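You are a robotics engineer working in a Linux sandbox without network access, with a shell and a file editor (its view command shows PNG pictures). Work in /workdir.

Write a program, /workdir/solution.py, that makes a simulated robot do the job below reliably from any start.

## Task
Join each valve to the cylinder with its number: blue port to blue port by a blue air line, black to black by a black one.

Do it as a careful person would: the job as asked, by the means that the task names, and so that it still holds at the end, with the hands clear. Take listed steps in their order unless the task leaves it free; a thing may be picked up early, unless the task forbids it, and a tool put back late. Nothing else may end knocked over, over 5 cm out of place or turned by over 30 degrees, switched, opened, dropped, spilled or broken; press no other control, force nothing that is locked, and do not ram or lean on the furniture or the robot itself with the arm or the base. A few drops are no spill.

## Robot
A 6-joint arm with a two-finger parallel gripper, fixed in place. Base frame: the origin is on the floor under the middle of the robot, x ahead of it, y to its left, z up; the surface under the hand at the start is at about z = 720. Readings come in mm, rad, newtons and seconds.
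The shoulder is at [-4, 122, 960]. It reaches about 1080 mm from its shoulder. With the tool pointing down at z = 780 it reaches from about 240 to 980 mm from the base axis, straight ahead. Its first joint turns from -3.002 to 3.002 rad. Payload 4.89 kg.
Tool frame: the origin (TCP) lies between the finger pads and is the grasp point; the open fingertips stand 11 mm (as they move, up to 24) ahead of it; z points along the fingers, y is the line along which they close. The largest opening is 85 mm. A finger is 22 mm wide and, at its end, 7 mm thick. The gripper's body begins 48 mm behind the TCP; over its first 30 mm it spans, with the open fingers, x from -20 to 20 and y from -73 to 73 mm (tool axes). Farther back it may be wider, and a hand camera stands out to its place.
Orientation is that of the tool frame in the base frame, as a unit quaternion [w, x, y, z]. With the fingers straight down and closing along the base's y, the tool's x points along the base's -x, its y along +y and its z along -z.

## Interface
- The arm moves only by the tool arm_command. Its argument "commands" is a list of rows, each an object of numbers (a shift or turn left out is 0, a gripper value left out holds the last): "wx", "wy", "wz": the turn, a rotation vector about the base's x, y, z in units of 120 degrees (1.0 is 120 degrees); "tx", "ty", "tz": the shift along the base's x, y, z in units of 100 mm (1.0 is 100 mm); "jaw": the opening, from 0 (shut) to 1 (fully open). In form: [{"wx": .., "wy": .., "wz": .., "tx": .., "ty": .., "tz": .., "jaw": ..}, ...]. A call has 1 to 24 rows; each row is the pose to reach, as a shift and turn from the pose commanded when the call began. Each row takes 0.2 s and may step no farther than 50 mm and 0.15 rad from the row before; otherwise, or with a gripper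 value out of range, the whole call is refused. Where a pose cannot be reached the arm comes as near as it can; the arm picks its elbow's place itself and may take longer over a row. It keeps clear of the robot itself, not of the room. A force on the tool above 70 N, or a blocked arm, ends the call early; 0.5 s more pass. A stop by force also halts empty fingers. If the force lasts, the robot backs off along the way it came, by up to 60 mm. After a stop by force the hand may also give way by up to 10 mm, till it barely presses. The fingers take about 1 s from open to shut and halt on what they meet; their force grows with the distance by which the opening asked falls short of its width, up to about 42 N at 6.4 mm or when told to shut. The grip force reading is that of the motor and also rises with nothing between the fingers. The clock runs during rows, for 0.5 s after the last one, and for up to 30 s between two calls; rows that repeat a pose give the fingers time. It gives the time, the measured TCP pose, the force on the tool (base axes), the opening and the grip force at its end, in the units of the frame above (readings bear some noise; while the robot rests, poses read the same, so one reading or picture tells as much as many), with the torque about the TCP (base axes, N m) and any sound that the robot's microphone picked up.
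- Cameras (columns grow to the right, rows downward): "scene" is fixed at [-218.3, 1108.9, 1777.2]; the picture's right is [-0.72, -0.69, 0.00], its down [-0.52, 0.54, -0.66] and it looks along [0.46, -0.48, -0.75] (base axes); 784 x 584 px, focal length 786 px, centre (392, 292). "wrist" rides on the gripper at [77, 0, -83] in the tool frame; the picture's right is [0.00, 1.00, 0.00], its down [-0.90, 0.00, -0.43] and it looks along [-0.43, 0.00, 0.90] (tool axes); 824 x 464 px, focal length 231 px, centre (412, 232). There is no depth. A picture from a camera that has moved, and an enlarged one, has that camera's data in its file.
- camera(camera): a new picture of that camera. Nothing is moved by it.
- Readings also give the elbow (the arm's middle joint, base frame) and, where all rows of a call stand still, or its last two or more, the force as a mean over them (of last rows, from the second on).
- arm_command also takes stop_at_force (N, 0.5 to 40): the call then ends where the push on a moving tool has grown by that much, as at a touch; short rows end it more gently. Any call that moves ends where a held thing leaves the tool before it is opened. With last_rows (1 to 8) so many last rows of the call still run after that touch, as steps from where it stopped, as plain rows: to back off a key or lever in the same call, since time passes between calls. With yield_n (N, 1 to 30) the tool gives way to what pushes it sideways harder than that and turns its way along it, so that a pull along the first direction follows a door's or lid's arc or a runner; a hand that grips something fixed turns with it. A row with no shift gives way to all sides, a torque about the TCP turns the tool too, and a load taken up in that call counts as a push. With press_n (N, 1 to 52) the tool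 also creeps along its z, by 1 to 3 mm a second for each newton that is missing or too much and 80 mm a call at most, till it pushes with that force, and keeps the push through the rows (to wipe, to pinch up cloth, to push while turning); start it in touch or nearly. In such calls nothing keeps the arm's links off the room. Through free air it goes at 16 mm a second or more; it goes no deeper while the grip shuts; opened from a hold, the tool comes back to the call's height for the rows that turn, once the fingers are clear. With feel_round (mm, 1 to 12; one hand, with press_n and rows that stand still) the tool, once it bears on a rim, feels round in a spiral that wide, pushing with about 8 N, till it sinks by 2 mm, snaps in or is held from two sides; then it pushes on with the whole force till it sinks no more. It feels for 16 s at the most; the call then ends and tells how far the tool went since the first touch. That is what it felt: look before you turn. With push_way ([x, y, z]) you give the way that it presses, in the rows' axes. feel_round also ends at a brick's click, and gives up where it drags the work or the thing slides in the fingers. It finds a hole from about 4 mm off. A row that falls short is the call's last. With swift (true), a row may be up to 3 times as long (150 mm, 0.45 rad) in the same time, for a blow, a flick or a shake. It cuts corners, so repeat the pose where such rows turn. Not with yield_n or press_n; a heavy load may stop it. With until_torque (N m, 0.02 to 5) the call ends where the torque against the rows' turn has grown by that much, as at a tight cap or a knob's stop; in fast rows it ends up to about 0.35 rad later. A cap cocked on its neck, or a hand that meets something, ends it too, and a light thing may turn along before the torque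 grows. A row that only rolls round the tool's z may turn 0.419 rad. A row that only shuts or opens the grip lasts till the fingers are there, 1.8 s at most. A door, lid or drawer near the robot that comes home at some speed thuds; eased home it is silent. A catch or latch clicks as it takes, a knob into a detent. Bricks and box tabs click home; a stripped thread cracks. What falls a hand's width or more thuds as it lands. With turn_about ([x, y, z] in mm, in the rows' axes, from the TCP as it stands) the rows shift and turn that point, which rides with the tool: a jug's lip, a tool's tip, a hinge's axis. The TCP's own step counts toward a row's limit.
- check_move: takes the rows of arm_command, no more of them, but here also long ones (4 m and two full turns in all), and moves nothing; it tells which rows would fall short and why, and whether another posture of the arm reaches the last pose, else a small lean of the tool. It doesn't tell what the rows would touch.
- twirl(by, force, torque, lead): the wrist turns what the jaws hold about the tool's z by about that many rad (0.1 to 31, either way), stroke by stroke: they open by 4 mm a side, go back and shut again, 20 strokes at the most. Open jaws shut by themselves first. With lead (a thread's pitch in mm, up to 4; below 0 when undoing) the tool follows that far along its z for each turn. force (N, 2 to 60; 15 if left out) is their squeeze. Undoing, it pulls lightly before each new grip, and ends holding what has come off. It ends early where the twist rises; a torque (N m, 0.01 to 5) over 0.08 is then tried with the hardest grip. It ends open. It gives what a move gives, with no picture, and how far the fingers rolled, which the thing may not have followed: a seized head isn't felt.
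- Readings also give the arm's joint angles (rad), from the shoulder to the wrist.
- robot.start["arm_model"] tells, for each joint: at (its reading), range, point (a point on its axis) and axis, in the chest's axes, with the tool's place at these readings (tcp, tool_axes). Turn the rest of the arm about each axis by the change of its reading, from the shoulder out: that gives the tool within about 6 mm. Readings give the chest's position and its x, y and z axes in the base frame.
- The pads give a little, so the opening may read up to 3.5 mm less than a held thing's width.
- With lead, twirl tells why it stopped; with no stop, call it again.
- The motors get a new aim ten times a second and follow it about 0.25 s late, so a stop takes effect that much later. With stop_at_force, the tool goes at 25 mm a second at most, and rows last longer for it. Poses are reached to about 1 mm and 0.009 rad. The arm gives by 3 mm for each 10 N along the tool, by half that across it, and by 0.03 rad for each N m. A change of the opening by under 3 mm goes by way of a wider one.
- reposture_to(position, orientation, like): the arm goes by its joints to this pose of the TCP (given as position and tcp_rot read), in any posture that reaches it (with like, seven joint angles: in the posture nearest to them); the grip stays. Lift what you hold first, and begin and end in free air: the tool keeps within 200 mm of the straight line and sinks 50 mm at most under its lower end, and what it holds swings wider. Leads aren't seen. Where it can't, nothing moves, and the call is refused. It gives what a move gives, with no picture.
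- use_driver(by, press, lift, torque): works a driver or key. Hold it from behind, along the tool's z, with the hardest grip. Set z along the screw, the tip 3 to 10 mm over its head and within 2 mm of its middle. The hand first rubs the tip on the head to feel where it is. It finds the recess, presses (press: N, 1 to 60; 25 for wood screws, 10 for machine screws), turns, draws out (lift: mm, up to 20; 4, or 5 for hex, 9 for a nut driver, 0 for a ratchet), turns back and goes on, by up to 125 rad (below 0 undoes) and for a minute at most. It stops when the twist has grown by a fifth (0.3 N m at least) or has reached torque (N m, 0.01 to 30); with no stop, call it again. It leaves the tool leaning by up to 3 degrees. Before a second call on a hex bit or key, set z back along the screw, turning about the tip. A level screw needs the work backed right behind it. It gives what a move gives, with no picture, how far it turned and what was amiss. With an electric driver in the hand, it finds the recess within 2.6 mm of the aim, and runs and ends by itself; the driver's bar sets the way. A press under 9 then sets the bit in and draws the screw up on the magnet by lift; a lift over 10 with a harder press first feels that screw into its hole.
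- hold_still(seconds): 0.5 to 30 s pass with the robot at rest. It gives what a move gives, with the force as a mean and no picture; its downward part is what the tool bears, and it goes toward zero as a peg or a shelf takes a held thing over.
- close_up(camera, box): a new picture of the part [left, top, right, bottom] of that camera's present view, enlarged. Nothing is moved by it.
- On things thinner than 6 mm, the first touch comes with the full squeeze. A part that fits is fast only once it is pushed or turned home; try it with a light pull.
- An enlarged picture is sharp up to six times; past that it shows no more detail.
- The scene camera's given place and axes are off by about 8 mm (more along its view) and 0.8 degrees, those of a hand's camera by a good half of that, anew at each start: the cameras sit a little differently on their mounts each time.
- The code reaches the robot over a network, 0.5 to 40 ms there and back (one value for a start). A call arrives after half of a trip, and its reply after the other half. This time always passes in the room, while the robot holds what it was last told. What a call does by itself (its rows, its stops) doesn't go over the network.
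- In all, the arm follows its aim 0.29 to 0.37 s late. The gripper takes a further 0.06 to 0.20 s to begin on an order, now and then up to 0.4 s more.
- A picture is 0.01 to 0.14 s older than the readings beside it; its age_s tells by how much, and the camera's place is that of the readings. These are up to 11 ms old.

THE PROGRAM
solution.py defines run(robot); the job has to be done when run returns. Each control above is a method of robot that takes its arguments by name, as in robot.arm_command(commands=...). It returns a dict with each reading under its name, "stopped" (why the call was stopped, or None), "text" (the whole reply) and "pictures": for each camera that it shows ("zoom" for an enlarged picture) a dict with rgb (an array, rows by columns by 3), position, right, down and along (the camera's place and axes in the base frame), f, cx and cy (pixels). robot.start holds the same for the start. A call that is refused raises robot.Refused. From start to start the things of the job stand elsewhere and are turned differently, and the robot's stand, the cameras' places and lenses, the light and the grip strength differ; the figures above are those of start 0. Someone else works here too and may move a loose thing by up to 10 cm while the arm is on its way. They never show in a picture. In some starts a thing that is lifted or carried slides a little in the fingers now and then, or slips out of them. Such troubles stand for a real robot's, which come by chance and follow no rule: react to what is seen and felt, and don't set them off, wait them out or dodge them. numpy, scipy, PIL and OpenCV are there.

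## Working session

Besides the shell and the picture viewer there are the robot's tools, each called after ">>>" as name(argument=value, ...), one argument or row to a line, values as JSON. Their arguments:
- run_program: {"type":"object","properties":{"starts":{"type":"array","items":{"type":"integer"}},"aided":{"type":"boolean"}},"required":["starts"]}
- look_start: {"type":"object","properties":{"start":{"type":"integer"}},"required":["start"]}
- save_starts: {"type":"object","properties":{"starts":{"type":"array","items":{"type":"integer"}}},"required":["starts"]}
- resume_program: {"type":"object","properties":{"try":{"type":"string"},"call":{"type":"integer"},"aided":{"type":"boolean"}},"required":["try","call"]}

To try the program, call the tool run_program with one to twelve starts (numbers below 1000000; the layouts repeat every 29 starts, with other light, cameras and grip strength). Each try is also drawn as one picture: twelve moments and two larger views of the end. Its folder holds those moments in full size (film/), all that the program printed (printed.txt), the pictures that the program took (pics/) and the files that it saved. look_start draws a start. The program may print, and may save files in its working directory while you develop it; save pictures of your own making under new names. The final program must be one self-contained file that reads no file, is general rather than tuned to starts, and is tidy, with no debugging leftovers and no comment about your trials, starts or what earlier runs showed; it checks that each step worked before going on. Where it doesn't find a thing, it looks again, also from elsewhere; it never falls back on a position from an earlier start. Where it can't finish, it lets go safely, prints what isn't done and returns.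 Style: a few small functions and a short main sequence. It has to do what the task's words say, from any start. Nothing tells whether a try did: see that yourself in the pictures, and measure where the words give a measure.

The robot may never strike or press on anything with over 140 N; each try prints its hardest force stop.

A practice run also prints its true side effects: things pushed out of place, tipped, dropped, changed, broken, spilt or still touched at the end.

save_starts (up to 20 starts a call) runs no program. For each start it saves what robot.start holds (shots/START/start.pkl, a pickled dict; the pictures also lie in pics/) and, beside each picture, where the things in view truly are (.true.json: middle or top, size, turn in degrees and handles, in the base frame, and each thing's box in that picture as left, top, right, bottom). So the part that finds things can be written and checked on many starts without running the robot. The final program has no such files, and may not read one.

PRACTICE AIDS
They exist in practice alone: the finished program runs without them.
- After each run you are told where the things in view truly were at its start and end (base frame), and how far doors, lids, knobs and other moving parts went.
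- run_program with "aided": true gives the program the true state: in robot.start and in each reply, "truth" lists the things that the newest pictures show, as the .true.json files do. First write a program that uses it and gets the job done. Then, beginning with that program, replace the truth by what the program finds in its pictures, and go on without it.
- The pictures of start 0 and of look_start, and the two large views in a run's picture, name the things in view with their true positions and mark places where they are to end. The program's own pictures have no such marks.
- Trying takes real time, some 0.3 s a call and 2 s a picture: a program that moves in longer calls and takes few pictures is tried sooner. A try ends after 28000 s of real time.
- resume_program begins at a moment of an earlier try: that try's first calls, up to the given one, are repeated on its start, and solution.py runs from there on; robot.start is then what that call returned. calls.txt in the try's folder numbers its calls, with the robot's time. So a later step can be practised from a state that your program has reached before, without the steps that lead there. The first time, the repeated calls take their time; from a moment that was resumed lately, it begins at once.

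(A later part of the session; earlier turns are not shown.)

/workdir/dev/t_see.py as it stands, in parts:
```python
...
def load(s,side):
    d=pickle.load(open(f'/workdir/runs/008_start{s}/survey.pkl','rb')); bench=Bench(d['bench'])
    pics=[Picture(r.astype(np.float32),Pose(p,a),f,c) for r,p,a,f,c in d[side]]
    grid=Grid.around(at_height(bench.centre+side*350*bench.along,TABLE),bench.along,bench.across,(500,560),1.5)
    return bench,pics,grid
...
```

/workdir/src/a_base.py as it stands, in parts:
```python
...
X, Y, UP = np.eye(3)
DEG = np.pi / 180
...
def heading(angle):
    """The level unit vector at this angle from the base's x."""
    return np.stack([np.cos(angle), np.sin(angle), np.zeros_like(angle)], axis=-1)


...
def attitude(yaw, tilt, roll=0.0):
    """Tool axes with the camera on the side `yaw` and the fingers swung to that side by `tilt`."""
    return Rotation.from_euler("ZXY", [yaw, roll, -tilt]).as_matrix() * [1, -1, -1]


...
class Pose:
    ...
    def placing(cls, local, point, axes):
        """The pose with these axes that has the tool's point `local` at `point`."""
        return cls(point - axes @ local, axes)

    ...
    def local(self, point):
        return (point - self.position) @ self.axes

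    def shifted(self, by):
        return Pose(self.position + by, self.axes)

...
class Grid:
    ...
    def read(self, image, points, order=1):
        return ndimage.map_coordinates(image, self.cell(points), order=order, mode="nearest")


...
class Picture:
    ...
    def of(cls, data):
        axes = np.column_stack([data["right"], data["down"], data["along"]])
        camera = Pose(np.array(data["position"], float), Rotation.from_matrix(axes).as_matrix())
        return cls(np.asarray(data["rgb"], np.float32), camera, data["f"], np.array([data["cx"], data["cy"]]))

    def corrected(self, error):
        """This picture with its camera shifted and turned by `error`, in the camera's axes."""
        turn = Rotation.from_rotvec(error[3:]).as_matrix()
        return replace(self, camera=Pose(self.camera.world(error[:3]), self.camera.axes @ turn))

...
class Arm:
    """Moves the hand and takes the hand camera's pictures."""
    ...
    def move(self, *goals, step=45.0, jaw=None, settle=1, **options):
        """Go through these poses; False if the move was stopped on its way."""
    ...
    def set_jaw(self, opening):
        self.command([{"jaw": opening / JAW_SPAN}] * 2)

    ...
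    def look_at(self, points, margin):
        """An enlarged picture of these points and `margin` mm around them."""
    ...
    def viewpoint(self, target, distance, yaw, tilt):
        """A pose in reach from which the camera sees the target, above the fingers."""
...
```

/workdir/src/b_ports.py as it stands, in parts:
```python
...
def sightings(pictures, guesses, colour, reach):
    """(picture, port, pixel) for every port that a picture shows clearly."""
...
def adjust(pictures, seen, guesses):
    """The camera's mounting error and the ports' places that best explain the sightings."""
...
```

```bash
cd /workdir && cat src/b_ports.py src/c_see.py dev/collect.py dev/t_see.py dev/mont.py
```

```text
# ---------------------------------------------------------------- ports and their numbers

@dataclass
class Bench:
    """The ports, by block (0 valves, 1 cylinders), colour and place in the row."""
    ports: np.ndarray
    partner: np.ndarray = None      # for each valve, the cylinder with its number

    @property
    def centre(self):
        return self.ports.mean(axis=(0, 1, 2))

    @property
    def along(self):
        return unit((self.ports[:, :, -1] - self.ports[:, :, 0]).mean(axis=(0, 1)) * [1, 1, 0])

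    @property
    def across(self):
        return np.cross(UP, self.along)


def find_rows(picture):
    """Two parallel rows of four blue rings, the closer-set one first, or None."""
    grid = Grid.around(UP * (TABLE + PORT_HEIGHT), X, Y, (2200, 2200), 1.0)
    points = grid.points()
    blue = picture.sample(points, blueness(picture.rgb)) * picture.sees(points)
    score = cv2.filter2D(blue, -1, annulus(4.5, 8, 20, 1) - annulus(0, 3, 20, 1) / 2 - annulus(13, 19, 20, 1))
    cells = peaks(score, 15, 0.12, 60)
    rings, strength = grid.point(*cells.T), score[tuple(cells.T)]
    rows = []
    for first, last in itertools.combinations(rings, 2):
        misses = np.linalg.norm(np.linspace(first, last, 4)[:, None] - rings, axis=2)
        if 35 < np.linalg.norm(last - first) / 3 < 90 and misses.min(axis=1).max() < 4:
            members = misses.argmin(axis=1)
            rows.append((strength[members].sum(), rings[members]))
    rows.sort(key=lambda row: -row[0])
    for (_, one), (_, other) in itertools.combinations(rows, 2):
        way, gap = unit(one[3] - one[0]), other.mean(axis=0) - one.mean(axis=0)
        if abs(unit(other[3] - other[0]) @ way) > 0.97 and abs(gap @ way) < 80 and 100 < np.linalg.norm(gap) < 260:
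            way = way * np.sign(np.cross(one.mean(axis=0), way)[2])
            pair = [row[np.argsort(row @ way)] for row in (one, other)]
            return np.array(sorted(pair, key=lambda row: np.linalg.norm(row[3] - row[0])))
    return None


def search_rows(arm):
    """The blue ports, roughly: from the first pictures, or else by looking around."""
    for data in arm.robot.start["pictures"].values():
        rows = find_rows(Picture.of(data))
        if rows is not None:
            return rows
    ahead = bearing(arm.pose.position)
    for turn in np.array([0, 25, -25, 50, -50]) * DEG:
        arm.move(arm.viewpoint(650 * heading(ahead + turn) + UP * TABLE, 420, ahead + turn + np.pi, 0.0), jaw=JAW_SPAN)
        rows = find_rows(arm.zoom([130, 0, 694, 318]))
        if rows is not None:
            return rows
    raise Trouble("the valves and cylinders were not found")


def find_ring(picture, guess, colour, reach):
    """The middle of a port near the guess and level with it, or None."""
    grid = Grid.around(guess, X, Y, (2 * reach + 24, 2 * reach + 24), 3.0)
    rgb = picture.sample(grid.points())
    collar = blueness(rgb) if colour == "blue" else -np.log(rgb.mean(axis=2) + 20)
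    pattern = annulus(4.6, 8.2, 12, 3) - (annulus(3.2, 4.2, 12, 3) + annulus(9.5, 12, 12, 3)) / 2
    match = cv2.matchTemplate(collar, pattern, cv2.TM_CCOEFF_NORMED)
    centre = grid.point(*np.array(np.unravel_index(match.argmax(), match.shape)) + pattern.shape[0] // 2)
    ways, radii = heading(np.arange(48) * np.pi / 24), np.arange(3.0, 6.0, 0.05)
    terms = np.column_stack([ways[:, :2], np.ones(len(ways))])
    red = np.ascontiguousarray(picture.rgb[..., 0])
    for _ in range(4):
        profile = picture.sample(centre + ways[:, None] * radii[:, None], red)
        fall = np.clip(-ndimage.gaussian_filter1d(profile, 3, order=1), 1e-3, None) ** 3
        edge = fall @ radii / fall.sum(axis=1)
        fit = np.linalg.lstsq(terms, edge, rcond=None)[0]
        centre = centre + [fit[0], fit[1], 0]
    is_round = np.std(edge - terms @ fit) < 0.2 and 3.8 < fit[2] < 4.9
    return centre if is_round and picture.sees(centre + ways * 6).all() else None


def sightings(pictures, guesses, colour, reach):
    """(picture, port, pixel) for every port that a picture shows clearly."""
    found = []
    for (i, picture), (k, guess) in itertools.product(enumerate(pictures), enumerate(guesses)):
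        centre = find_ring(picture, guess, colour, reach)
        if centre is not None:
            found.append((i, k, picture.project(centre)))
    return found


def adjust(pictures, seen, guesses):
    """The camera's mounting error and the ports' places that best explain the sightings."""
    def misses(unknown):
        ports = unknown[6:].reshape(-1, 3)
        pixels = [picture.corrected(unknown[:6]).project(ports) for picture in pictures]
        return np.concatenate([unknown[:3] / 40, unknown[3:6] * 15, (ports - guesses).ravel() / 200,
                               *[pixels[i][k] - pixel for i, k, pixel in seen]])

    start = np.concatenate([np.zeros(6), guesses.ravel()])
    best = optimize.least_squares(misses, start, loss="soft_l1", f_scale=0.4, x_scale="jac").x
    return best[:6], best[6:].reshape(-1, 3)


def black_beside(pictures, row):
    """Where the black ports of a row of blue ones should be: on its darker side."""
    side = np.cross(UP, unit(row[3] - row[0])) * PORT_GAP
    collar = 6.3 * heading(np.arange(12) * np.pi / 6)
    shade = lambda ports: np.median([picture.sample(ports[:, None] + collar) for picture in pictures])
    return min(row + side, row - side, key=shade)


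def digit(picture, blue, black):
    """The number beside a pair of ports, cut out and brought to a standard size, or None."""
    down = unit((blue - black) * [1, 1, 0])
    grid = Grid.around(blue + down * LABEL_GAP - UP * LABEL_DROP, np.cross(UP, down), down, (30, 30), 4.0)
    if not picture.sees(grid.points()).all():
        return None
    grey = picture.sample(grid.points()).mean(axis=2)
    middle = grey[24:-24, 24:-24]
    marks, count = ndimage.label(grey < (np.percentile(middle, 3) + np.percentile(middle, 85)) / 2)
    sizes = np.bincount(marks.ravel(), minlength=count + 1)
    sizes[np.unique([0, *marks[[0, -1]].ravel(), *marks[:, [0, -1]].ravel()])] = 0
    rows, columns = np.nonzero(marks == sizes.argmax())
    if not sizes.any() or not 11 < np.ptp(rows) / grid.scale < 19:
        return None
    mark = (marks == sizes.argmax()).astype(np.float32)
    height = int(np.ptp(rows)) + 1
    mark = cv2.getRectSubPix(mark, (height, height), ((columns.min() + columns.max()) / 2, (rows.min() + rows.max()) / 2))
    mark = cv2.GaussianBlur(cv2.resize(mark, (24, 24), interpolation=cv2.INTER_AREA), (0, 0), 0.8)
    return unit((mark - mark.mean()).ravel())


def match_numbers(pictures, ports):
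    """For each valve the cylinder whose number looks the same, or None if that isn't plain."""
    digits = np.zeros((2, 4, 24 * 24))
    for block, place in np.ndindex(2, 4):
        views = [digit(picture, *ports[block, :, place]) for picture in pictures]
        views = [view for view in views if view is not None]
        if not views:
            return None
        digits[block, place] = unit(np.median(views, axis=0))
    likeness = digits[0] @ digits[1].T
    partner = likeness.argmax(axis=1)
    return partner if len(set(partner)) == 4 and likeness.max(axis=1).min() > 0.8 else None


def measure_bench(arm):
    """Look at the blocks from several sides; this also calibrates the hand camera."""
    guesses = search_rows(arm)
    centre = guesses.mean(axis=(0, 1))
    facing = bearing(guesses[0, 3] - guesses[0, 0]) + np.pi / 2
    arm.move(arm.viewpoint(centre, 330, facing, 10 * DEG), jaw=JAW_SPAN)
    closer = find_rows(arm.look_at(guesses, 60))
    blue = (guesses if closer is None else closer).reshape(-1, 3)
    pictures = []
    for extra in np.array([0, 20, -20]) * DEG:
        for yaw, tilt in np.array([(0, -12), (85, -5), (90, 30), (0, 18), (-90, 30), (-85, -5)]) * DEG:
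            arm.move(arm.viewpoint(blue.mean(axis=0), 270, facing + yaw + extra, tilt), settle=2)
            pictures.append(arm.look_at(blue, 40))
        error, blue = adjust(pictures, sightings(pictures, blue, "blue", 14), blue)
        true = [picture.corrected(error) for picture in pictures]
        black = np.concatenate([black_beside(true, row) for row in blue.reshape(2, 4, 3)])
        seen = sightings(true, blue, "blue", 3) + [(i, k + 8, at) for i, k, at in sightings(true, black, "black", 3)]
        error, ports = adjust(pictures, seen, np.concatenate([blue, black]))
        ports = ports.reshape(2, 2, 4, 3).swapaxes(0, 1)
        partner = match_numbers(true, ports)
        if partner is not None and np.bincount([k for _, k, _ in seen], minlength=16).min() >= 2:
            arm.camera_error = error
            return Bench(ports, partner)
    raise Trouble("the ports or their numbers could not be made out")


# ---------------------------------------------------------------- couplings

@dataclass
class Coupling:
    centre: np.ndarray      # the middle of the body
    axis: np.ndarray        # towards the stem
    clarity: float = 0.0    # how well the pictures show its outline

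    def at(self, along):
        return self.centre + np.multiply.outer(along, self.axis)

    @property
    def lies_flat(self):
        return abs(self.centre[2] - TABLE - BODY_RADIUS) < 1.2 and abs(self.axis[2]) < 0.09


def table_colour(pictures):
    pixels = np.concatenate([picture.rgb[::4, ::4].reshape(-1, 3) for picture in pictures])
    pixels = pixels[(pixels[:, 0] > 1.08 * pixels[:, 2]) & (pixels[:, 0] < 1.6 * pixels[:, 2])]
    return np.median(pixels[pixels[:, 1] >= np.percentile(pixels[:, 1], 30)], axis=0)


def tinted(picture, table, colour):
    """The picture as log shades of the table's colour, with a fourth layer for `colour` (0 to 1)."""
    shade = cv2.GaussianBlur(picture.rgb, (0, 0), 0.6) / table.astype(np.float32)
    blue = np.clip(((shade[..., 2] - shade[..., 0]) / (shade[..., 2] + 0.15) - 0.2) / 0.3, 0, 1)
    black = np.clip((0.72 - shade.mean(axis=2)) / 0.3, 0, 1) * (1 - blue)
    return replace(picture, rgb=np.dstack([np.log(shade + 0.12), blue if colour == "blue" else black]))


def coupling_outline():
    """Points on a coupling's edges.

    Columns: along the axis, sideways, towards the camera if that is behind the point, the same if
    it is ahead, the step across the edge (along, sideways), and whether that step leaves the colour.
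    """
    rows = []
    depth = lambda radius, side: np.sqrt(radius ** 2 - side ** 2)
    for side in np.linspace(-5.4, 5.4, 9):
        rows += [(BAND_REAR, side, depth(7.1, side), depth(7.1, side), 1, 0, 1),
                 (BAND_FRONT, side, depth(7.1, side), depth(7.1, side), -1, 0, 1)]
    for side in np.linspace(-3.2, 3.2, 6):
        rows.append((BODY_REAR, side, depth(4.5, side), depth(BODY_RADIUS, side), -1, 0, 1))
    for side in np.linspace(-1.8, 1.8, 3):
        rows += [(BODY_FRONT, side, depth(BODY_RADIUS, side), depth(STEM_RADIUS, side), 1, 0, 1),
                 (STEM_END, side, depth(2.8, side), -depth(2.8, side), 1, 0, 0),
                 (CONE_END, side / 2, depth(HOSE_RADIUS, side / 2), depth(3.2, side / 2), 1, 0, 1)]
    for sign in (-1, 1):
        rows += [(BODY_REAR, sign * 5.6, -4.2, 4.2, -1, 0, 1), (BODY_FRONT, sign * 5.0, 4.9, -4.9, 1, 0, 1)]
        rows += [(along, sign * BODY_RADIUS, 0, 0, 0, sign, 1) for along in np.linspace(-10, 5, 7)]
        rows += [(along, sign * STEM_RADIUS, 0, 0, 0, sign, 0) for along in np.linspace(16, 22.5, 5)]
        rows += [(along, sign * (6.06 + 0.13 * along), 0, 0, 0, sign, 0) for along in np.linspace(-21, -15, 4)]
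    return np.array(rows)


OUTLINE = coupling_outline()


def outline_match(view, centres, axes, width):
    """How well a tinted picture shows a coupling at each of these poses, from 0 to 1."""
    along, side, behind, ahead, step_along, step_side, coloured = OUTLINE.T
    sight = view.camera.position - centres
    sideways = unit(np.cross(axes, sight))
    towards = np.cross(sideways, axes)
    height = np.where((sight * axes).sum(axis=1)[:, None] > along, ahead, behind)
    axes, sideways, towards = axes[:, None], sideways[:, None], towards[:, None]
    points = centres[:, None] + along[:, None] * axes + side[:, None] * sideways + height[..., None] * towards
    step = width * (step_along[:, None] * axes + step_side[:, None] * sideways)
    change = view.sample(points - step) - view.sample(points + step)
    contrast = np.tanh(np.linalg.norm(change[..., :3], axis=2) / 0.6)
    return (np.where(coloured, (contrast + change[..., 3]) / 2, contrast) * view.sees(points)).mean(axis=1)


def fit_coupling(views, guess, shifts, turns, width=(1.2, 0.5)):
    """The coupling near the guess that the views show best.

    `shifts` and `turns` list the vectors by which its middle and its axis may well be off.
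    """
    freedom = np.array([[*shift, 0, 0, 0] for shift in shifts] + [[0, 0, 0, *turn] for turn in turns])
    random = np.random.default_rng(0)
    mean, spread = np.zeros(len(freedom)), np.eye(len(freedom))
    for step in np.geomspace(*width, 8):
        trials = np.vstack([mean, random.multivariate_normal(mean, spread, 90 * len(freedom))])
        change = trials @ freedom
        centres, axes = guess.centre + change[:, :3], unit(guess.axis + change[:, 3:])
        score = np.mean([outline_match(view, centres, axes, step) for view in views], axis=0)
        best = np.argsort(0.002 * (trials ** 2).sum(axis=1) - score)[:8 * len(freedom)]
        mean, spread = trials[best].mean(axis=0), 1.3 * np.cov(trials[best].T) + 0.08 * spread
    return Coupling(centres[best[0]], axes[best[0]], score[best[0]])


def fit_lying(views, guess, reach):
    """Fit a coupling that lies on the table; several views also tell its height and slope."""
    sideways = unit(np.cross(UP, guess.axis))
    shifts, turns = [reach * guess.axis, reach * sideways], [0.06 * reach * sideways]
    if len(views) > 1:
        shifts, turns = shifts + [1.2 * UP], turns + [0.05 * UP]
    return fit_coupling(views, guess, shifts, turns)


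def fused(views, points):
    """The colour's layer at these points, in each view that sees them (else nan)."""
    return np.array([np.where(view.sees(points), view.sample(points)[..., 3], np.nan) for view in views])


def mean_seen(layers):
    return np.nansum(layers, axis=0) / np.maximum(np.isfinite(layers).sum(axis=0), 1)


def find_couplings(views, grid):
    """All couplings of the views' colour that lie in the grid's area, clearest first."""
    body = mean_seen(fused(views, grid.points() + UP * BODY_RADIUS)).astype(np.float32)
    blob = cv2.filter2D(body, -1, annulus(0, 6, 18, grid.scale) - 0.7 * annulus(12, 18, 18, grid.scale))
    ways = heading(np.arange(24) * np.pi / 12)
    shifts = [(along, side) for along in np.arange(-1.5, 6.1, 1.5) for side in (-2, 0, 2)]
    axes = np.repeat(ways, len(shifts), axis=0)
    offsets = np.array([along * way + side * np.cross(UP, way) for way in ways for along, side in shifts])
    found = []
    for row, column in peaks(blob, int(9 * grid.scale), 0.36, 24):
        point = grid.point(row, column) + UP * BODY_RADIUS
        seeing = [view for view in views if view.sees(point + 20 * ways).all()]
        if seeing:
            score = np.mean([outline_match(view, point + offsets, axes, 1.4) for view in seeing], axis=0)
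            if score.max() > 0.22:
                found.append(fit_lying(seeing, Coupling(point + offsets[score.argmax()], axes[score.argmax()]), 1.5))
    couplings = []
    for coupling in sorted(found, key=lambda coupling: -coupling.clarity):
        if coupling.clarity > 0.2 and all(np.linalg.norm(coupling.centre - other.centre) > 12 for other in couplings):
            couplings.append(coupling)
    return couplings


import pickle, time
def run(robot):
    arm=Arm(robot)
    bench=measure_bench(arm)
    out={'bench':bench.ports,'err':arm.camera_error,'partner':bench.partner}
    for side in (-1,1):
        pics=[]
        for du,dv in [(80,250),(80,380),(-80,380),(-80,250)]:
            c=at_height(bench.centre+bench.across*du+bench.along*side*dv,TABLE)
            arm.move(arm.viewpoint(c,330,bearing(-side*bench.along),5*DEG))
            p=arm.zoom([206,30,618,262]); pics.append((p.rgb.astype(np.uint8),p.camera.position,p.camera.axes,p.focal,p.centre))
        out[side]=pics
    pickle.dump(out,open('survey.pkl','wb'))
import sys,pickle,json,time,glob; sys.path.insert(0,'/workdir/dev')
exec(''.join(open(f'/workdir/src/{n}.py').read() for n in ('a_base','b_ports','c_see')))
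np.set_printoptions(precision=2,suppress=True,linewidth=200)
def load(s,side):
    d=pickle.load(open(f'/workdir/runs/008_start{s}/survey.pkl','rb')); bench=Bench(d['bench'])
    pics=[Picture(r.astype(np.float32),Pose(p,a),f,c) for r,p,a,f,c in d[side]]
    grid=Grid.around(at_height(bench.centre+side*350*bench.along,TABLE),bench.along,bench.across,(500,560),1.5)
    return bench,pics,grid
if __name__=='__main__':
  for s in [0,3,9,10,15,17,21,22,25]:
    T=[x for x in json.load(open(f'/workdir/shots/{s}/pics/000_scene.true.json'))['things'] if x['name']=='hose coupling']
    for side,col in ((1,'blue'),(-1,'black')):
        bench,pics,grid=load(s,side); t=time.time()
        tc=table_colour(pics); views=[tinted(p,tc,col) for p in pics]
        cs=find_couplings(views,grid)
        err=[]
        for c in cs:
            d=[np.linalg.norm(c.at(1.)-x['centre']) for x in T]; k=np.argmin(d)
            if d[k]<10: err.append((d[k],abs(wrap(2*(bearing(c.axis)-(T[k]['yaw']-90)*DEG)))/2/DEG))
        print(s,col,tc,f'{time.time()-t:.1f}s',np.array([c.clarity for c in cs]),'z',np.array([c.centre[2]-727 for c in cs[:8]]).round(1),'pitch',np.abs([c.axis[2]/DEG for c in cs[:8]]).max().round(1),len(err),np.max(err,axis=0))
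import sys, numpy as np, cv2, pickle
def load(f):
    if f.endswith('.pkl'): return pickle.load(open(f,'rb'))[0]['rgb'][...,::-1].copy()
    return cv2.imread(f)
def mont(files,out,cols=2,w=824,label=True):
    ims=[]
    for f in files:
        i=load(f) if isinstance(f,str) else f
        i=cv2.resize(i,(w,int(i.shape[0]*w/i.shape[1])),interpolation=cv2.INTER_AREA)
        if label and isinstance(f,str): cv2.putText(i,f.split('/')[-1],(4,14),0,0.45,(0,255,255),1)
        ims.append(i)
    rows=[]
    for k in range(0,len(ims),cols):
        r=ims[k:k+cols]; h=max(i.shape[0] for i in r)
        row=np.zeros((h,w*cols,3),np.uint8)
        for j,i in enumerate(r): row[:i.shape[0],j*w:(j+1)*w]=i
        rows.append(row)
    cv2.imwrite(out,np.vstack(rows))
if __name__=='__main__':
    mont(sys.argv[3:],'/workdir/dev/v.png',int(sys.argv[1]),int(sys.argv[2]))
```

```bash
cd /workdir && cat > dev/t_h.py <<'E'
exec(open('/workdir/dev/t_see.py').read().split("if __name__")[0])
for s in [0,3,9,10,15,17,21,22,25]:
    d=pickle.load(open(f'/workdir/runs/008_start{s}/survey.pkl','rb'))
    P=d['bench']; e=d['err']
    st=pickle.load(open(f'/workdir/shots/{s}/start.pkl','rb'))
    print(s,'z',P[0,:,:,2].mean().round(1),P[1,:,:,2].mean().round(1),'pitch',np.linalg.norm(P[0,0,3]-P[0,0,0]).round(1)/3,np.linalg.norm(P[1,0,3]-P[1,0,0]).round(1)/3,'gap',np.linalg.norm(P[:,0]-P[:,1],axis=-1).mean().round(2),'err',e[:3],e[3:]/DEG,'f',st['pictures']['wrist']['f'])
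E
python3 dev/t_h.py; python3 -c "
import json
print(json.dumps(json.load(open('/workdir/shots/17/pics/000_scene.true.json')))[:2500])"
```

```text
0 z 763.0 769.3 pitch 44.166666666666664 68.16666666666667 gap 39.62 err [ 2.37  3.01 -4.1 ] [ 0.01 -0.11 -0.24] f 230.6
3 z 763.2 769.4 pitch 44.23333333333333 68.36666666666666 gap 39.71 err [5.63 0.79 0.25] [-0.05 -0.03  0.29] f 230.6
9 z 763.2 769.4 pitch 44.73333333333333 69.10000000000001 gap 40.14 err [-1.11  0.42 -0.26] [-0.42  0.31  0.55] f 230.6
10 z 763.2 769.0 pitch 43.5 67.3 gap 39.06 err [3.03 0.03 6.04] [-0.12  0.01  0.31] f 230.6
15 z 763.3 769.6 pitch 43.800000000000004 67.7 gap 39.37 err [-0.07 -1.24 -8.55] [0.41 0.2  0.05] f 230.6
17 z 763.0 768.8 pitch 42.76666666666667 66.10000000000001 gap 38.43 err [-0.23  0.35  6.06] [ 0.71  0.07 -0.02] f 230.6
21 z 763.1 768.9 pitch 43.300000000000004 66.93333333333334 gap 38.9 err [-1.37  4.18 -3.19] [-0.58 -0.34  0.61] f 230.6
22 z 763.2 769.4 pitch 43.96666666666667 67.93333333333334 gap 39.45 err [ 1.15 -3.47 10.48] [-0.05  0.22  0.17] f 230.6
25 z 763.1 769.1 pitch 43.9 67.86666666666666 gap 39.4 err [-0.1  -1.75  3.05] [0.01 0.06 0.34] f 230.6
{"time_s": 0.0, "things": [{"name": "air line", "centre": [229.0, 693.0, 723.0], "corners": [[282.0, 606.0, 727.0], [309.0, 641.0, 727.0], [182.0, 759.0, 722.0], [158.0, 733.0, 722.0]], "top_z": 727.0, "box": [420, 426, 527, 538]}, {"name": "hose coupling", "centre": [299.0, 592.0, 727.0], "size": [14.0, 14.0, 46.0], "yaw": 52.0, "tilt": 90, "foot_top_z": [720.0, 734.0], "box": [415, 408, 441, 429]}, {"name": "hose coupling", "centre": [327.0, 627.0, 727.0], "size": [14.0, 14.0, 46.0], "yaw": -128.0, "tilt": 90, "foot_top_z": [720.0, 734.0], "box": [397, 429, 422, 450]}, {"name": "air line", "centre": [139.0, 687.0, 723.0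], "corners": [[206.0, 616.0, 727.0], [225.0, 641.0, 727.0], [82.0, 747.0, 722.0], [62.0, 722.0, 722.0]], "top_z": 727.0, "box": [477, 435, 595, 532]}, {"name": "hose coupling", "centre": [224.0, 603.0, 727.0], "size": [14.0, 14.0, 46.0], "yaw": 53.0, "tilt": 90, "foot_top_z": [720.0, 734.0], "box": [464, 416, 491, 438]}, {"name": "hose coupling", "centre": [243.0, 627.0, 727.0], "size": [14.0, 14.0, 46.0], "yaw": -128.0, "tilt": 90, "foot_top_z": [720.0, 734.0], "box": [452, 431, 478, 453]}, {"name": "air line", "centre": [53.0, 623.0, 724.0], "corners": [[126.0, 560.0, 726.0], [138.0, 590.0, 727.0], [-3.0, 682.0, 722.0], [-21.0, 652.0, 722.0]], "top_z": 728.0, "box": [533, 403, 646, 488]}, {"name": "hose coupling", "centre": [141.0, 543.0, 728.0], "size": [14.0, 14.0, 46.0], "yaw": -85.0, "tilt": 95, "foot_top_z": [719.0, 737.0], "box": [517, 380, 540, 405]}, {"name": "hose coupling", "centre": [160.0, 587.0, 727.0], "size": [14.0, 14.0, 46.0], "yaw": 80.0, "tilt": 90, "foot_top_z": [720.0, 734.0], "box": [503, 413, 534, 424]}, {"name": "air line", "centre": [272.0, 746.0, 723.0], "corners": [[334.0, 669.0, 727.0], [362.0, 704.0, 727.0], [221.0, 808.0, 722.0], [197.0, 782.0, 722.0]], "top_z": 727.0, "box": [383, 466, 502, 575]}, {"name": "hose coupling", "centre": [352.0, 655.0, 727.0], "size": [14.0, 14.0, 46.0], "yaw": 53.0, "tilt": 90, "foot_top_z": [720.0, 734.0], "box": [380, 446, 405, 469]}, {"name": "hose coupling", "centre": [379.0, 690.0, 727.0], "size": [14.0, 14.0, 46.0], "yaw": -129.0, "tilt": 90, "foot_top_z": [720.0, 734.0], "box": [359, 468, 385, 492]}, {"name": "air line", "centre": [592.0, 137.0, 724.0], "corners": [[662.0, 94.0, 726.0], [674.0, 129.0, 723.0], [510.0, 199.0, 727.0], [492.0, 145.0, 727.0]], "top_z": 727.0, "box": [240, 173, 331, 218]},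 {"name": "hose coupling", "centre": [472.0, 153.0, 727.0], "size": [14
```

View /workdir/start0/pics/000_scene.png

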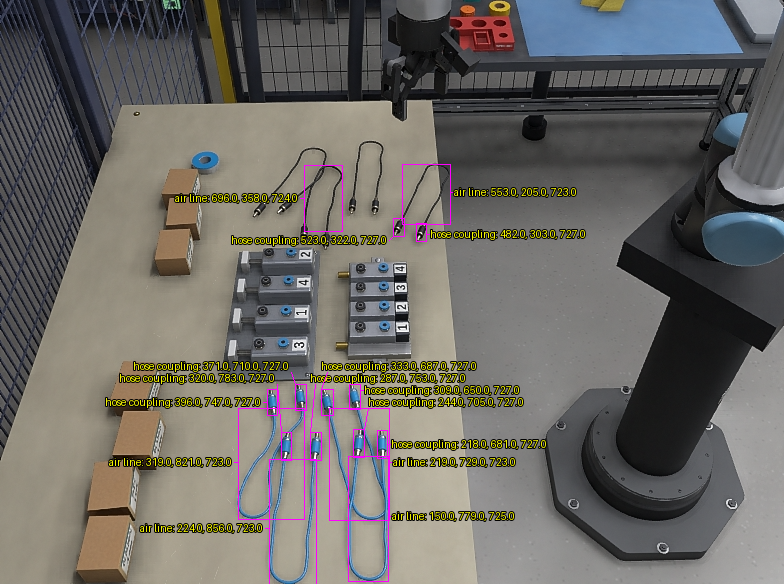

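```bash
cd /workdir && ls runs/008_start17/pics | head -60 && cat runs/008_start17/pics/$(ls runs/008_start17/pics | grep json | sed -n 5p) && cat runs/008_start17/calls.txt | cut -c1-150 | head -40
```

```text
000_scene.json
000_scene.png
000_wrist.json
000_wrist.png
002_zoom.json
002_zoom.png
005_zoom.json
005_zoom.png
007_zoom.json
007_zoom.png
010_zoom.json
010_zoom.png
012_zoom.json
012_zoom.png
015_zoom.json
015_zoom.png
017_zoom.json
017_zoom.png
020_zoom.json
020_zoom.png
022_zoom.json
022_zoom.png
024_zoom.json
024_zoom.png
026_zoom.json
026_zoom.png
030_zoom.json
030_zoom.png
032_zoom.json
032_zoom.png
034_zoom.json
034_zoom.png
037_zoom.json
037_zoom.png
{"position": [463.7, 394.3, 1028.2], "right": [-0.7658, -0.6431, 0.0024], "down": [-0.5515, 0.6586, 0.5121], "along": [-0.3309, 0.3908, -0.859], "f": 401.8, "cx": 435.5, "cy": 401.0, "age_s": 0.032}1 3.4 s arm_command
2 3.5 s close_up
3 6.2 s arm_command
4 6.2 s close_up
5 9.9 s arm_command
6 9.9 s close_up
7 12.2 s arm_command
8 12.3 s close_up
9 16.1 s arm_command
10 16.2 s close_up
11 20.1 s arm_command
12 20.1 s close_up
13 22.4 s arm_command
14 22.4 s close_up
15 25.5 s arm_command
16 25.5 s close_up
17 27.1 s arm_command
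18 27.2 s close_up
19 28.9 s arm_command
20 28.9 s close_up
21 30.4 s arm_command
22 30.4 s close_up
23 35.9 s arm_command
24 36.9 s arm_command
25 37.0 s close_up
26 38.4 s arm_command
27 38.5 s close_up
28 40.1 s arm_command
29 40.2 s close_up
30 41.7 s arm_command
31 41.7 s close_up
```

```bash
cd /workdir && cat > dev/t_ba.py <<'E'
exec(open('/workdir/dev/t_see.py').read().split("if __name__")[0])
def loadpics(run):
    out=[]
    for f in sorted(glob.glob(f'{run}/pics/*_zoom.json')):
        d=json.load(open(f)); d['rgb']=cv2.imread(f[:-4]+'png')[...,::-1]; out.append(Picture.of(d))
    return out
for s in [0,3,9,10,15,17,21,22,25]:
    d=pickle.load(open(f'/workdir/runs/008_start{s}/survey.pkl','rb'))
    P=d['bench']; e=d['err']
    pics=loadpics(f'/workdir/runs/008_start{s}')
    w=json.load(open(f'/workdir/runs/008_start{s}/pics/000_wrist.json')); w['rgb']=cv2.imread(f'/workdir/runs/008_start{s}/pics/000_wrist.png')[...,::-1]
    true=[p.corrected(e) for p in pics]
    blue=P[:,0].reshape(-1,3); black=P[:,1].reshape(-1,3)
    seen = sightings(true, blue, "blue", 8) + [(i, k + 8, at) for i, k, at in sightings(true, black, "black", 6)]
    g=np.concatenate([blue,black])
    print(s,len(pics),np.bincount([i for i,_,_ in seen]))
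    for mode in (0,1,2):
        def misses(u):
            ports=u[8:].reshape(-1,3); px=[]
            for p in pics:
                q=p.corrected(u[:6]); l=q.camera.local(ports); n=l[:,:2]/l[:,2:]
                r2=(n**2).sum(1,keepdims=True)
                px.append(q.centre+q.focal*(1+u[6]*(mode>0))*n*(1+u[7]*r2*(mode>1)))
            return np.concatenate([u[:3]/40,u[3:6]*15,u[6:8],(ports-g).ravel()/200,*[px[i][k]-p for i,k,p in seen]])
        r=optimize.least_squares(misses,np.r_[e,0,0,g.ravel()],loss='soft_l1',f_scale=.4,x_scale='jac')
        u=r.x; Q=u[8:].reshape(2,2,4,3); res=r.fun[56:]
        print('  ',mode,'rms %.3f med %.3f'%(res.std(),np.median(abs(res))),u[:3],u[3:6]/DEG,'f,k %.4f %.4f'%(u[6],u[7]),'pitch %.2f %.2f gap %.2f z %.2f %.2f'%(np.linalg.norm(Q[0,0,3]-Q[0,0,0])/3,np.linalg.norm(Q[0,1,3]-Q[0,1,0])/3,np.linalg.norm(Q[0]-Q[1],axis=-1).mean(),Q[:,0,:,2].mean(),Q[:,1,:,2].mean()))
E
python3 dev/t_ba.py
```

```text
0 21 [16 16 15 16 12 16 15  8 11 16 16 16 13]
   0 rms 0.251 med 0.133 [ 2.57  2.55 -2.44] [ 0.03 -0.15 -0.25] f,k 0.0000 0.0000 pitch 43.88 67.74 gap 39.38 z 763.07 769.32
   1 rms 0.251 med 0.130 [ 2.57  2.48 -2.41] [ 0.04 -0.15 -0.25] f,k 0.0009 0.0000 pitch 43.84 67.68 gap 39.34 z 763.05 769.30
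   2 rms 0.251 med 0.129 [ 2.58  2.46 -2.31] [ 0.01 -0.15 -0.26] f,k -0.0003 -0.0009 pitch 43.88 67.74 gap 39.38 z 763.05 769.33
3 15 [16 16 16 16 12 16 16]
   0 rms 0.143 med 0.086 [5.63 0.35 1.76] [-0.03 -0.03  0.27] f,k -0.0000 0.0000 pitch 43.97 67.96 gap 39.48 z 763.19 769.41
   1 rms 0.143 med 0.085 [5.63 0.34 1.77] [-0.03 -0.03  0.27] f,k 0.0001 0.0000 pitch 43.96 67.96 gap 39.47 z 763.19 769.41
   2 rms 0.141 med 0.080 [5.64 0.38 1.65] [ 0.02 -0.03  0.27] f,k 0.0026 0.0018 pitch 43.87 67.80 gap 39.38 z 763.19 769.35
9 15 [16  8 12 16 12 16 12]
   0 rms 0.137 med 0.093 [-0.81 -0.73  3.69] [-0.4   0.28  0.45] f,k 0.0000 0.0000 pitch 44.07 68.07 gap 39.53 z 763.17 769.30
   1 rms 0.136 med 0.094 [-0.79 -0.75  3.71] [-0.39  0.28  0.45] f,k 0.0006 -0.0000 pitch 44.05 68.03 gap 39.51 z 763.16 769.28
   2 rms 0.136 med 0.094 [-0.81 -0.76  3.73] [-0.4   0.28  0.45] f,k 0.0001 -0.0003 pitch 44.06 68.06 gap 39.53 z 763.16 769.29
10 15 [16 16 16 16 12 16 16]
   0 rms 0.162 med 0.102 [3.47 1.07 3.57] [-0.08 -0.03  0.16] f,k -0.0000 -0.0000 pitch 43.96 67.98 gap 39.47 z 763.19 769.03
   1 rms 0.161 med 0.105 [3.47 1.04 3.5 ] [-0.07 -0.03  0.15] f,k 0.0012 -0.0000 pitch 43.93 67.93 gap 39.44 z 763.16 769.00
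   2 rms 0.160 med 0.104 [3.46 1.1  3.34] [-0.03 -0.03  0.15] f,k 0.0028 0.0014 pitch 43.88 67.85 gap 39.39 z 763.15 768.96
15 15 [16 16 16 16 12 16 16]
   0 rms 0.182 med 0.129 [ 0.37 -0.54 -9.69] [0.48 0.05 0.26] f,k 0.0000 0.0000 pitch 44.00 68.01 gap 39.55 z 763.29 769.57
   1 rms 0.178 med 0.132 [ 0.32 -0.31 -9.69] [0.48 0.07 0.23] f,k -0.0031 0.0000 pitch 44.11 68.20 gap 39.64 z 763.36 769.63
   2 rms 0.176 med 0.128 [ 0.27 -0.4  -9.28] [0.44 0.07 0.24] f,k -0.0057 -0.0023 pitch 44.17 68.29 gap 39.71 z 763.38 769.70
17 15 [12 16 16 16 12 16 16]
   0 rms 0.129 med 0.069 [-0.21  2.87 -1.37] [0.71 0.05 0.04] f,k 0.0000 0.0000 pitch 44.03 68.06 gap 39.56 z 762.95 768.93
   1 rms 0.129 med 0.072 [-0.2   2.81 -1.33] [0.71 0.05 0.04] f,k 0.0006 -0.0000 pitch 44.01 68.02 gap 39.53 z 762.93 768.91
   2 rms 0.129 med 0.073 [-0.2   2.82 -1.38] [0.71 0.05 0.04] f,k 0.0009 0.0002 pitch 44.00 68.01 gap 39.53 z 762.93 768.91
21 15 [16 16 16 16 12 16 16]
   0 rms 0.208 med 0.128 [-1.34  5.41 -7.15] [-0.6  -0.33  0.55] f,k -0.0000 -0.0000 pitch 43.96 67.94 gap 39.48 z 763.05 768.97
   1 rms 0.206 med 0.132 [-1.33  5.39 -7.29] [-0.59 -0.34  0.56] f,k 0.0015 -0.0000 pitch 43.93 67.90 gap 39.46 z 763.02 768.94
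   2 rms 0.204 med 0.122 [-1.36  5.29 -7.08] [-0.65 -0.34  0.56] f,k -0.0010 -0.0019 pitch 44.01 68.03 gap 39.54 z 763.02 769.00
22 15 [16 16 16 16 12 16 16]
   0 rms 0.154 med 0.106 [ 1.26 -3.54 11.01] [-0.02  0.22  0.11] f,k -0.0000 -0.0000 pitch 43.88 67.80 gap 39.37 z 763.18 769.40
   1 rms 0.154 med 0.104 [ 1.25 -3.55 11.  ] [-0.02  0.22  0.11] f,k 0.0003 0.0000 pitch 43.87 67.79 gap 39.37 z 763.17 769.40
   2 rms 0.151 med 0.090 [ 1.2  -3.43 10.59] [0.04 0.23 0.11] f,k 0.0033 0.0024 pitch 43.80 67.68 gap 39.29 z 763.16 769.32
25 15 [16 16 16 16 12 16 16]
   0 rms 0.106 med 0.075 [-0.17 -1.33  1.33] [-0.02  0.06  0.39] f,k -0.0000 0.0000 pitch 44.18 68.31 gap 39.66 z 763.13 769.10
   1 rms 0.104 med 0.075 [-0.18 -1.38  1.33] [-0.01  0.06  0.39] f,k 0.0012 -0.0000 pitch 44.14 68.25 gap 39.63 z 763.11 769.07
   2 rms 0.104 med 0.077 [-0.18 -1.35  1.25] [0.01 0.06 0.38] f,k 0.0023 0.0009 pitch 44.10 68.18 gap 39.59 z 763.10 769.04
```

```bash
cd /workdir && ls runs/005_start0 runs/005_start0/film runs/005_start0/pics runs/006_start0/pics | head -120; cat dev/lib0.py
```

```text
runs/005_start0:
calls.txt
film
film.png
p0.pkl
p0z.pkl
p1.pkl
p1s.pkl
p1z.pkl
p2.pkl
p2z.pkl
p3s.pkl
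p3z.pkl
p4.pkl
p4s.pkl
p4z.pkl
p5s.pkl
p5z.pkl
p6s.pkl
p6z.pkl
p7s.pkl
pics
printed.txt
solution.py

runs/005_start0/film:
00_0s.png
01_5s.png
02_10s.png
03_16s.png
04_22s.png
05_22s.png
06_22s.png
07_25s.png
08_32s.png
09_37s.png
10_44s.png
11_48s.png

runs/005_start0/pics:
000_scene.json
000_scene.png
000_wrist.json
000_wrist.png
011_wrist.json
011_wrist.png
012_zoom.json
012_zoom.png
014_wrist.json
014_wrist.png
015_zoom.json
015_zoom.png
016_zoom.json
016_zoom.png
018_wrist.json
018_wrist.png
019_zoom.json
019_zoom.png
022_zoom.json
022_zoom.png
023_scene.json
023_scene.png
025_wrist.json
025_wrist.png
026_zoom.json
026_zoom.png
027_scene.json
027_scene.png
029_zoom.json
029_zoom.png
030_zoom.json
030_zoom.png
043_zoom.json
043_zoom.png
044_zoom.json
044_zoom.png
049_zoom.json
049_zoom.png

runs/006_start0/pics:
031_scene.json
031_scene.png
032_wrist.json
032_wrist.png
033_zoom.json
033_zoom.png
036_zoom.json
036_zoom.png
042_zoom.json
042_zoom.png
045_zoom.json
045_zoom.png
048_zoom.json
048_zoom.png
050_zoom.json
050_zoom.png
import numpy as np, pickle, time
from scipy.spatial.transform import Rotation as Rot
def R_of(r):
    w,x,y,z=r['tcp_rot']; return Rot.from_quat([x,y,z,w]).as_matrix()
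def down(yaw, tilt=0.0):
    # tool x points along -(cos yaw, sin yaw)
    R=np.array([[-1,0,0],[0,1,0],[0,0,-1.]])
    return Rot.from_euler('z',yaw).as_matrix()@R@Rot.from_euler('y',tilt).as_matrix()
class Arm:
    def __init__(s,robot):
        s.r=robot; s.last=robot.start; s.p=np.array(s.last['position'],float); s.R=R_of(s.last); s.jaw=None; s.n=0; s.log=[]
    def sync(s):
        s.p=np.array(s.last['position'],float); s.R=R_of(s.last)
    def move(s,p=None,R=None,jaw=None,step=45,astep=0.14,hold=0,**kw):
        p=s.p if p is None else np.array(p,float); R=s.R if R is None else R
        d=p-s.p; w=Rot.from_matrix(R@s.R.T).as_rotvec()
        n=int(max(1,np.ceil(np.linalg.norm(d)/step),np.ceil(np.linalg.norm(w)/astep)))
        k=int(np.ceil((n+hold)/24)); m=int(np.ceil(n/k))
        for c in range(k):
            rows=[]
            for i in list(range(1,m+1))+([m]*hold if c==k-1 else []):
                f=i/m/k; row=dict(zip(('tx','ty','tz'),(d*f/100).tolist())); row.update(zip(('wx','wy','wz'),(w*f/np.radians(120)).tolist()))
                if jaw is not None: row['jaw']=jaw/85
                rows.append(row)
            s.last=s.r.arm_command(commands=rows[:24],**kw)
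            if s.last['stopped']:
                print('STOP',s.last['text']); s.sync(); return s.last
        s.p=p; s.R=R
        return s.last
    def save(s,name,pic):
        pickle.dump((pic,{k:v for k,v in s.last.items() if k!='pictures'}),open(name+'.pkl','wb'))
    def snap(s,name,cam='wrist',box=None):
        if box is None: r=s.r.camera(camera=cam); pic=r['pictures'][cam]
        else: r=s.r.close_up(camera=cam,box=[int(b) for b in box]); pic=r['pictures']['zoom']
        s.save(name,pic); return pic
def proj(pic,P):
    d=np.asarray(P,float)-pic['position']; z=d@pic['along']
    return np.stack([pic['cx']+pic['f']*(d@pic['right'])/z,pic['cy']+pic['f']*(d@pic['down'])/z],-1)
def ray(pic,uv):
    uv=np.asarray(uv,float)
    return ((uv[...,0:1]-pic['cx'])*pic['right']+(uv[...,1:2]-pic['cy'])*pic['down'])/pic['f']+pic['along']
def onplane(pic,uv,z):
    r=ray(pic,uv); return pic['position']+r*((z-pic['position'][2])/r[...,2:3])
def boxat(pic,P,w):
    u=proj(pic,P); h=w*pic['rgb'].shape[0]/pic['rgb'].shape[1]
    return [u[0]-w/2,u[1]-h/2,u[0]+w/2,u[1]+h/2]
```

View /workdir/runs/006_start0/film.png

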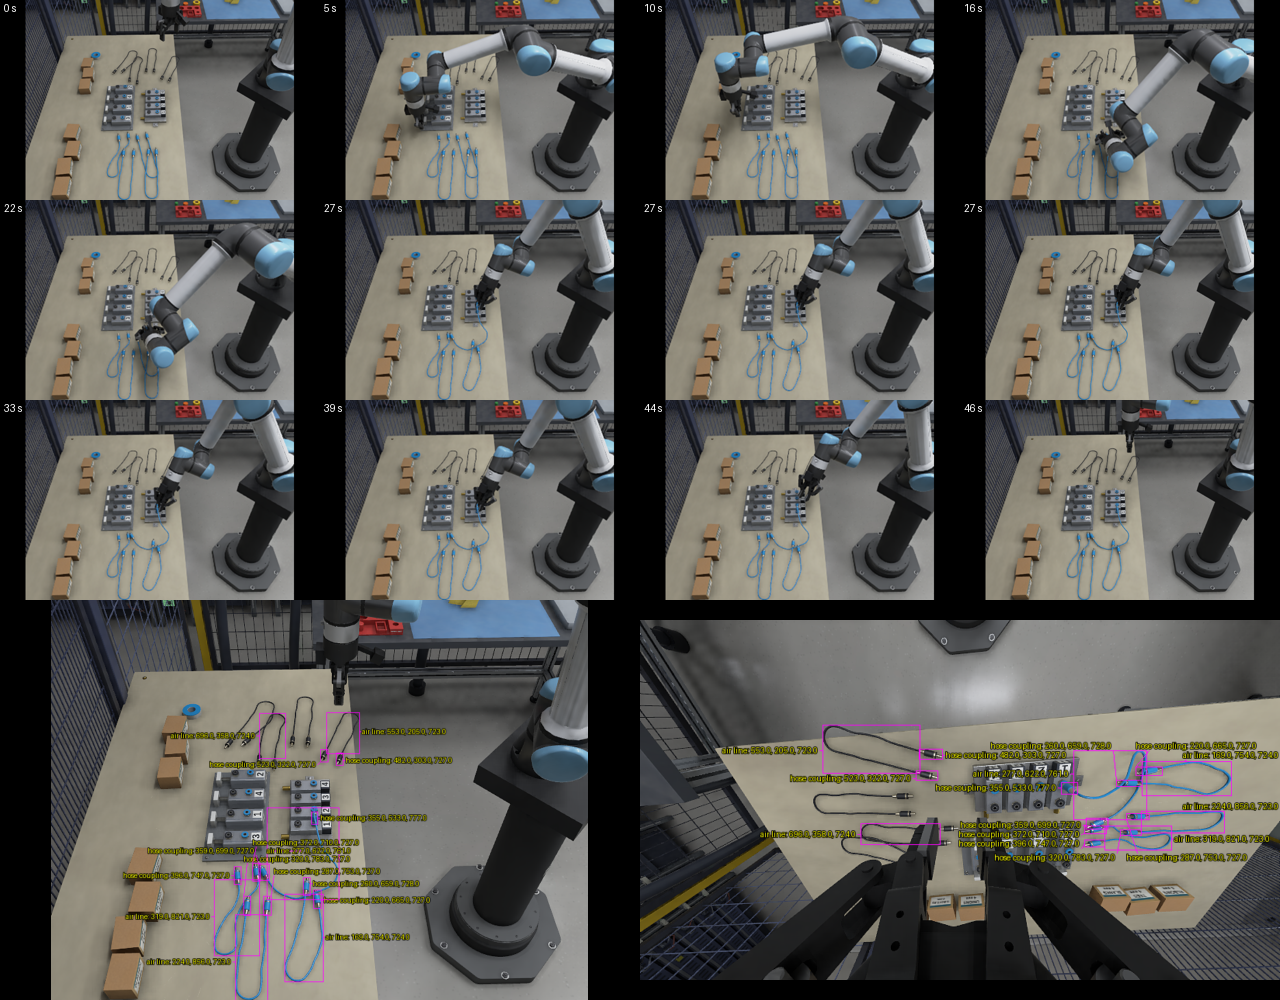

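```bash
cd /workdir && python3 - <<'E'
import json
for t in json.load(open('shots/0/pics/000_scene.true.json'))['things']: print(t['name'],t['centre'],t.get('yaw'))
s=open('src/b_ports.py').read()
old=s[s.index("    pictures = []\n    for extra"):s.index("        error, blue = adjust(")]
new='''    pictures = []
    for extra in np.array([0, 20, -20]) * DEG:
        for yaw, tilt, distance in [(0, -12, 370), (85, -5, 240), (90, 30, 340), (0, 18, 240), (-90, 30, 250), (-85, -5, 360)]:
            arm.move(arm.viewpoint(blue.mean(axis=0), distance, facing + yaw * DEG + extra, tilt * DEG), settle=2)
            pictures.append(arm.look_at(blue, 40))
'''
open('src/b_ports.py','w').write(s.replace(old,new))
E
cat > dev/exp1.py <<'E'


import pickle
def snap(robot,name,box=(150,250,550,584)):
    r=robot.close_up(camera='scene',box=list(box)); cv2.imwrite(name+'.png',r['pictures']['zoom']['rgb'][...,::-1])
def run(robot):
    arm=Arm(robot)
    c=np.array([309.,650,727]); ax=heading(-45*DEG+0*DEG)
    import json
    G=np.array([-7.8,0,18.7])
    yaw=YAW*DEG
    p=Pose.placing(G,c,attitude(yaw,58*DEG))
    arm.move(p.shifted(UP*150),jaw=30); arm.move(p.shifted(UP*15)); arm.move(p,step=5); arm.set_jaw(0); print(arm.opening)
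    k=0
    for z in (40,100,180,260,340,420):
        arm.move(p.shifted(UP*z),step=20,settle=3); print(z,arm.force); snap(robot,f's{k}',(100,150,650,584)); k+=1
    q=Pose.placing(G,c+UP*420,attitude(yaw,0*DEG))
    for z in (340,260,180,100,40,2):
        arm.move(p.shifted(UP*z+heading(yaw)*(420-z)*0.0-heading(45*DEG)*(420-z)*0.3),step=20,settle=3); print(z,arm.force); snap(robot,f's{k}',(100,150,650,584)); k+=1
E

```

```text
air line [224.0, 856.0, 723.0] None
hose coupling [287.0, 753.0, 727.0] 44.0
hose coupling [320.0, 783.0, 727.0] -143.0
air line [150.0, 779.0, 725.0] None
hose coupling [218.0, 681.0, 727.0] 41.0
hose coupling [244.0, 705.0, 727.0] 25.0
air line [219.0, 729.0, 723.0] None
hose coupling [309.0, 650.0, 727.0] 60.0
hose coupling [333.0, 687.0, 727.0] -122.0
air line [319.0, 821.0, 723.0] None
hose coupling [371.0, 710.0, 727.0] 57.0
hose coupling [396.0, 747.0, 727.0] -124.0
air line [553.0, 205.0, 723.0] None
hose coupling [482.0, 303.0, 727.0] 25.0
hose coupling [523.0, 322.0, 727.0] 25.0
air line [696.0, 358.0, 724.0] None
```

```bash
cd /workdir && sed -i 's/YAW\*DEG/-30*DEG/' dev/exp1.py && cat src/a_base.py dev/exp1.py > solution.py
```

```text
(no output)
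```

>>> run_program(
  starts=[0],
)

```text
start 0: the program ran to its end; ended at 38 s after 29 calls; force stops 0; side effects: blue hose a is still touched; picture: runs/009_start0/film.png
truly, at the start (base frame, mm): air line middle [224.0, 856.0, 723.0]; hose coupling middle [287.0, 753.0, 727.0], turned 44.0 degrees; hose coupling middle [320.0, 783.0, 727.0], turned -143.0 degrees; air line middle [150.0, 779.0, 725.0]; hose coupling middle [218.0, 681.0, 727.0], turned 41.0 degrees; hose coupling middle [244.0, 705.0, 727.0], turned 25.0 degrees; air line middle [219.0, 729.0, 723.0]; hose coupling middle [309.0, 650.0, 727.0], turned 60.0 degrees; hose coupling middle [333.0, 687.0, 727.0], turned -122.0 degrees; air line middle [319.0, 821.0, 723.0]; hose coupling middle [371.0, 710.0, 727.0], turned 57.0 degrees; hose coupling middle [396.0, 747.0, 727.0], turned -124.0 degrees; air line middle [553.0, 205.0, 723.0]; hose coupling middle [482.0, 303.0, 727.0], turned 25.0 degrees; hose coupling middle [523.0, 322.0, 727.0], turned 25.0 degrees; air line middle [696.0, 358.0, 724.0]
truly, at the end (base frame, mm): air line middle [224.0, 856.0, 723.0]; hose coupling middle [288.0, 754.0, 727.0], turned 43.0 degrees; hose coupling middle [320.0, 783.0, 727.0], turned -140.0 degrees; air line middle [215.0, 789.0, 725.0]; hose coupling middle [218.0, 668.0, 727.0], turned -161.0 degrees; hose coupling middle [294.0, 689.0, 727.0], turned -153.0 degrees; air line middle [189.0, 665.0, 726.0]; hose coupling middle [221.0, 560.0, 729.0], turned 64.0 degrees; hose coupling middle [328.0, 619.0, 727.0], turned -117.0 degrees; air line middle [319.0, 821.0, 723.0]; hose coupling middle [371.0, 710.0, 727.0], turned 57.0 degrees; hose coupling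 middle [396.0, 747.0, 727.0], turned -124.0 degrees; air line middle [553.0, 205.0, 723.0]; hose coupling middle [482.0, 303.0, 727.0], turned 25.0 degrees; hose coupling middle [523.0, 322.0, 727.0], turned 25.0 degrees; air line middle [696.0, 358.0, 724.0]
13.7
40 [0.06 0.   0.12]
100 [-0.11 -0.29  0.34]
180 [-0.34 -0.09 -0.14]
260 [-0.03  0.07 -0.13]
340 [-0.11 -0.05 -0.04]
420 [-0.11 -0.26  0.25]
340 [-0.13  0.09 -0.79]
260 [-0.24 -0.14 -0.24]
180 [-0.12  0.08 -0.28]
100 [-0.1   0.35 -0.35]
40 [ 0.12  0.03 -0.3 ]
2 [-0.17  0.   -0.09]
```

```bash
cd /workdir && python3 dev/mont.py 3 600 $(for k in 0 1 2 3 4 5 6 7 8 9 10 11; do echo runs/009_start0/s$k.png; done)
```

```text
(no output)
```

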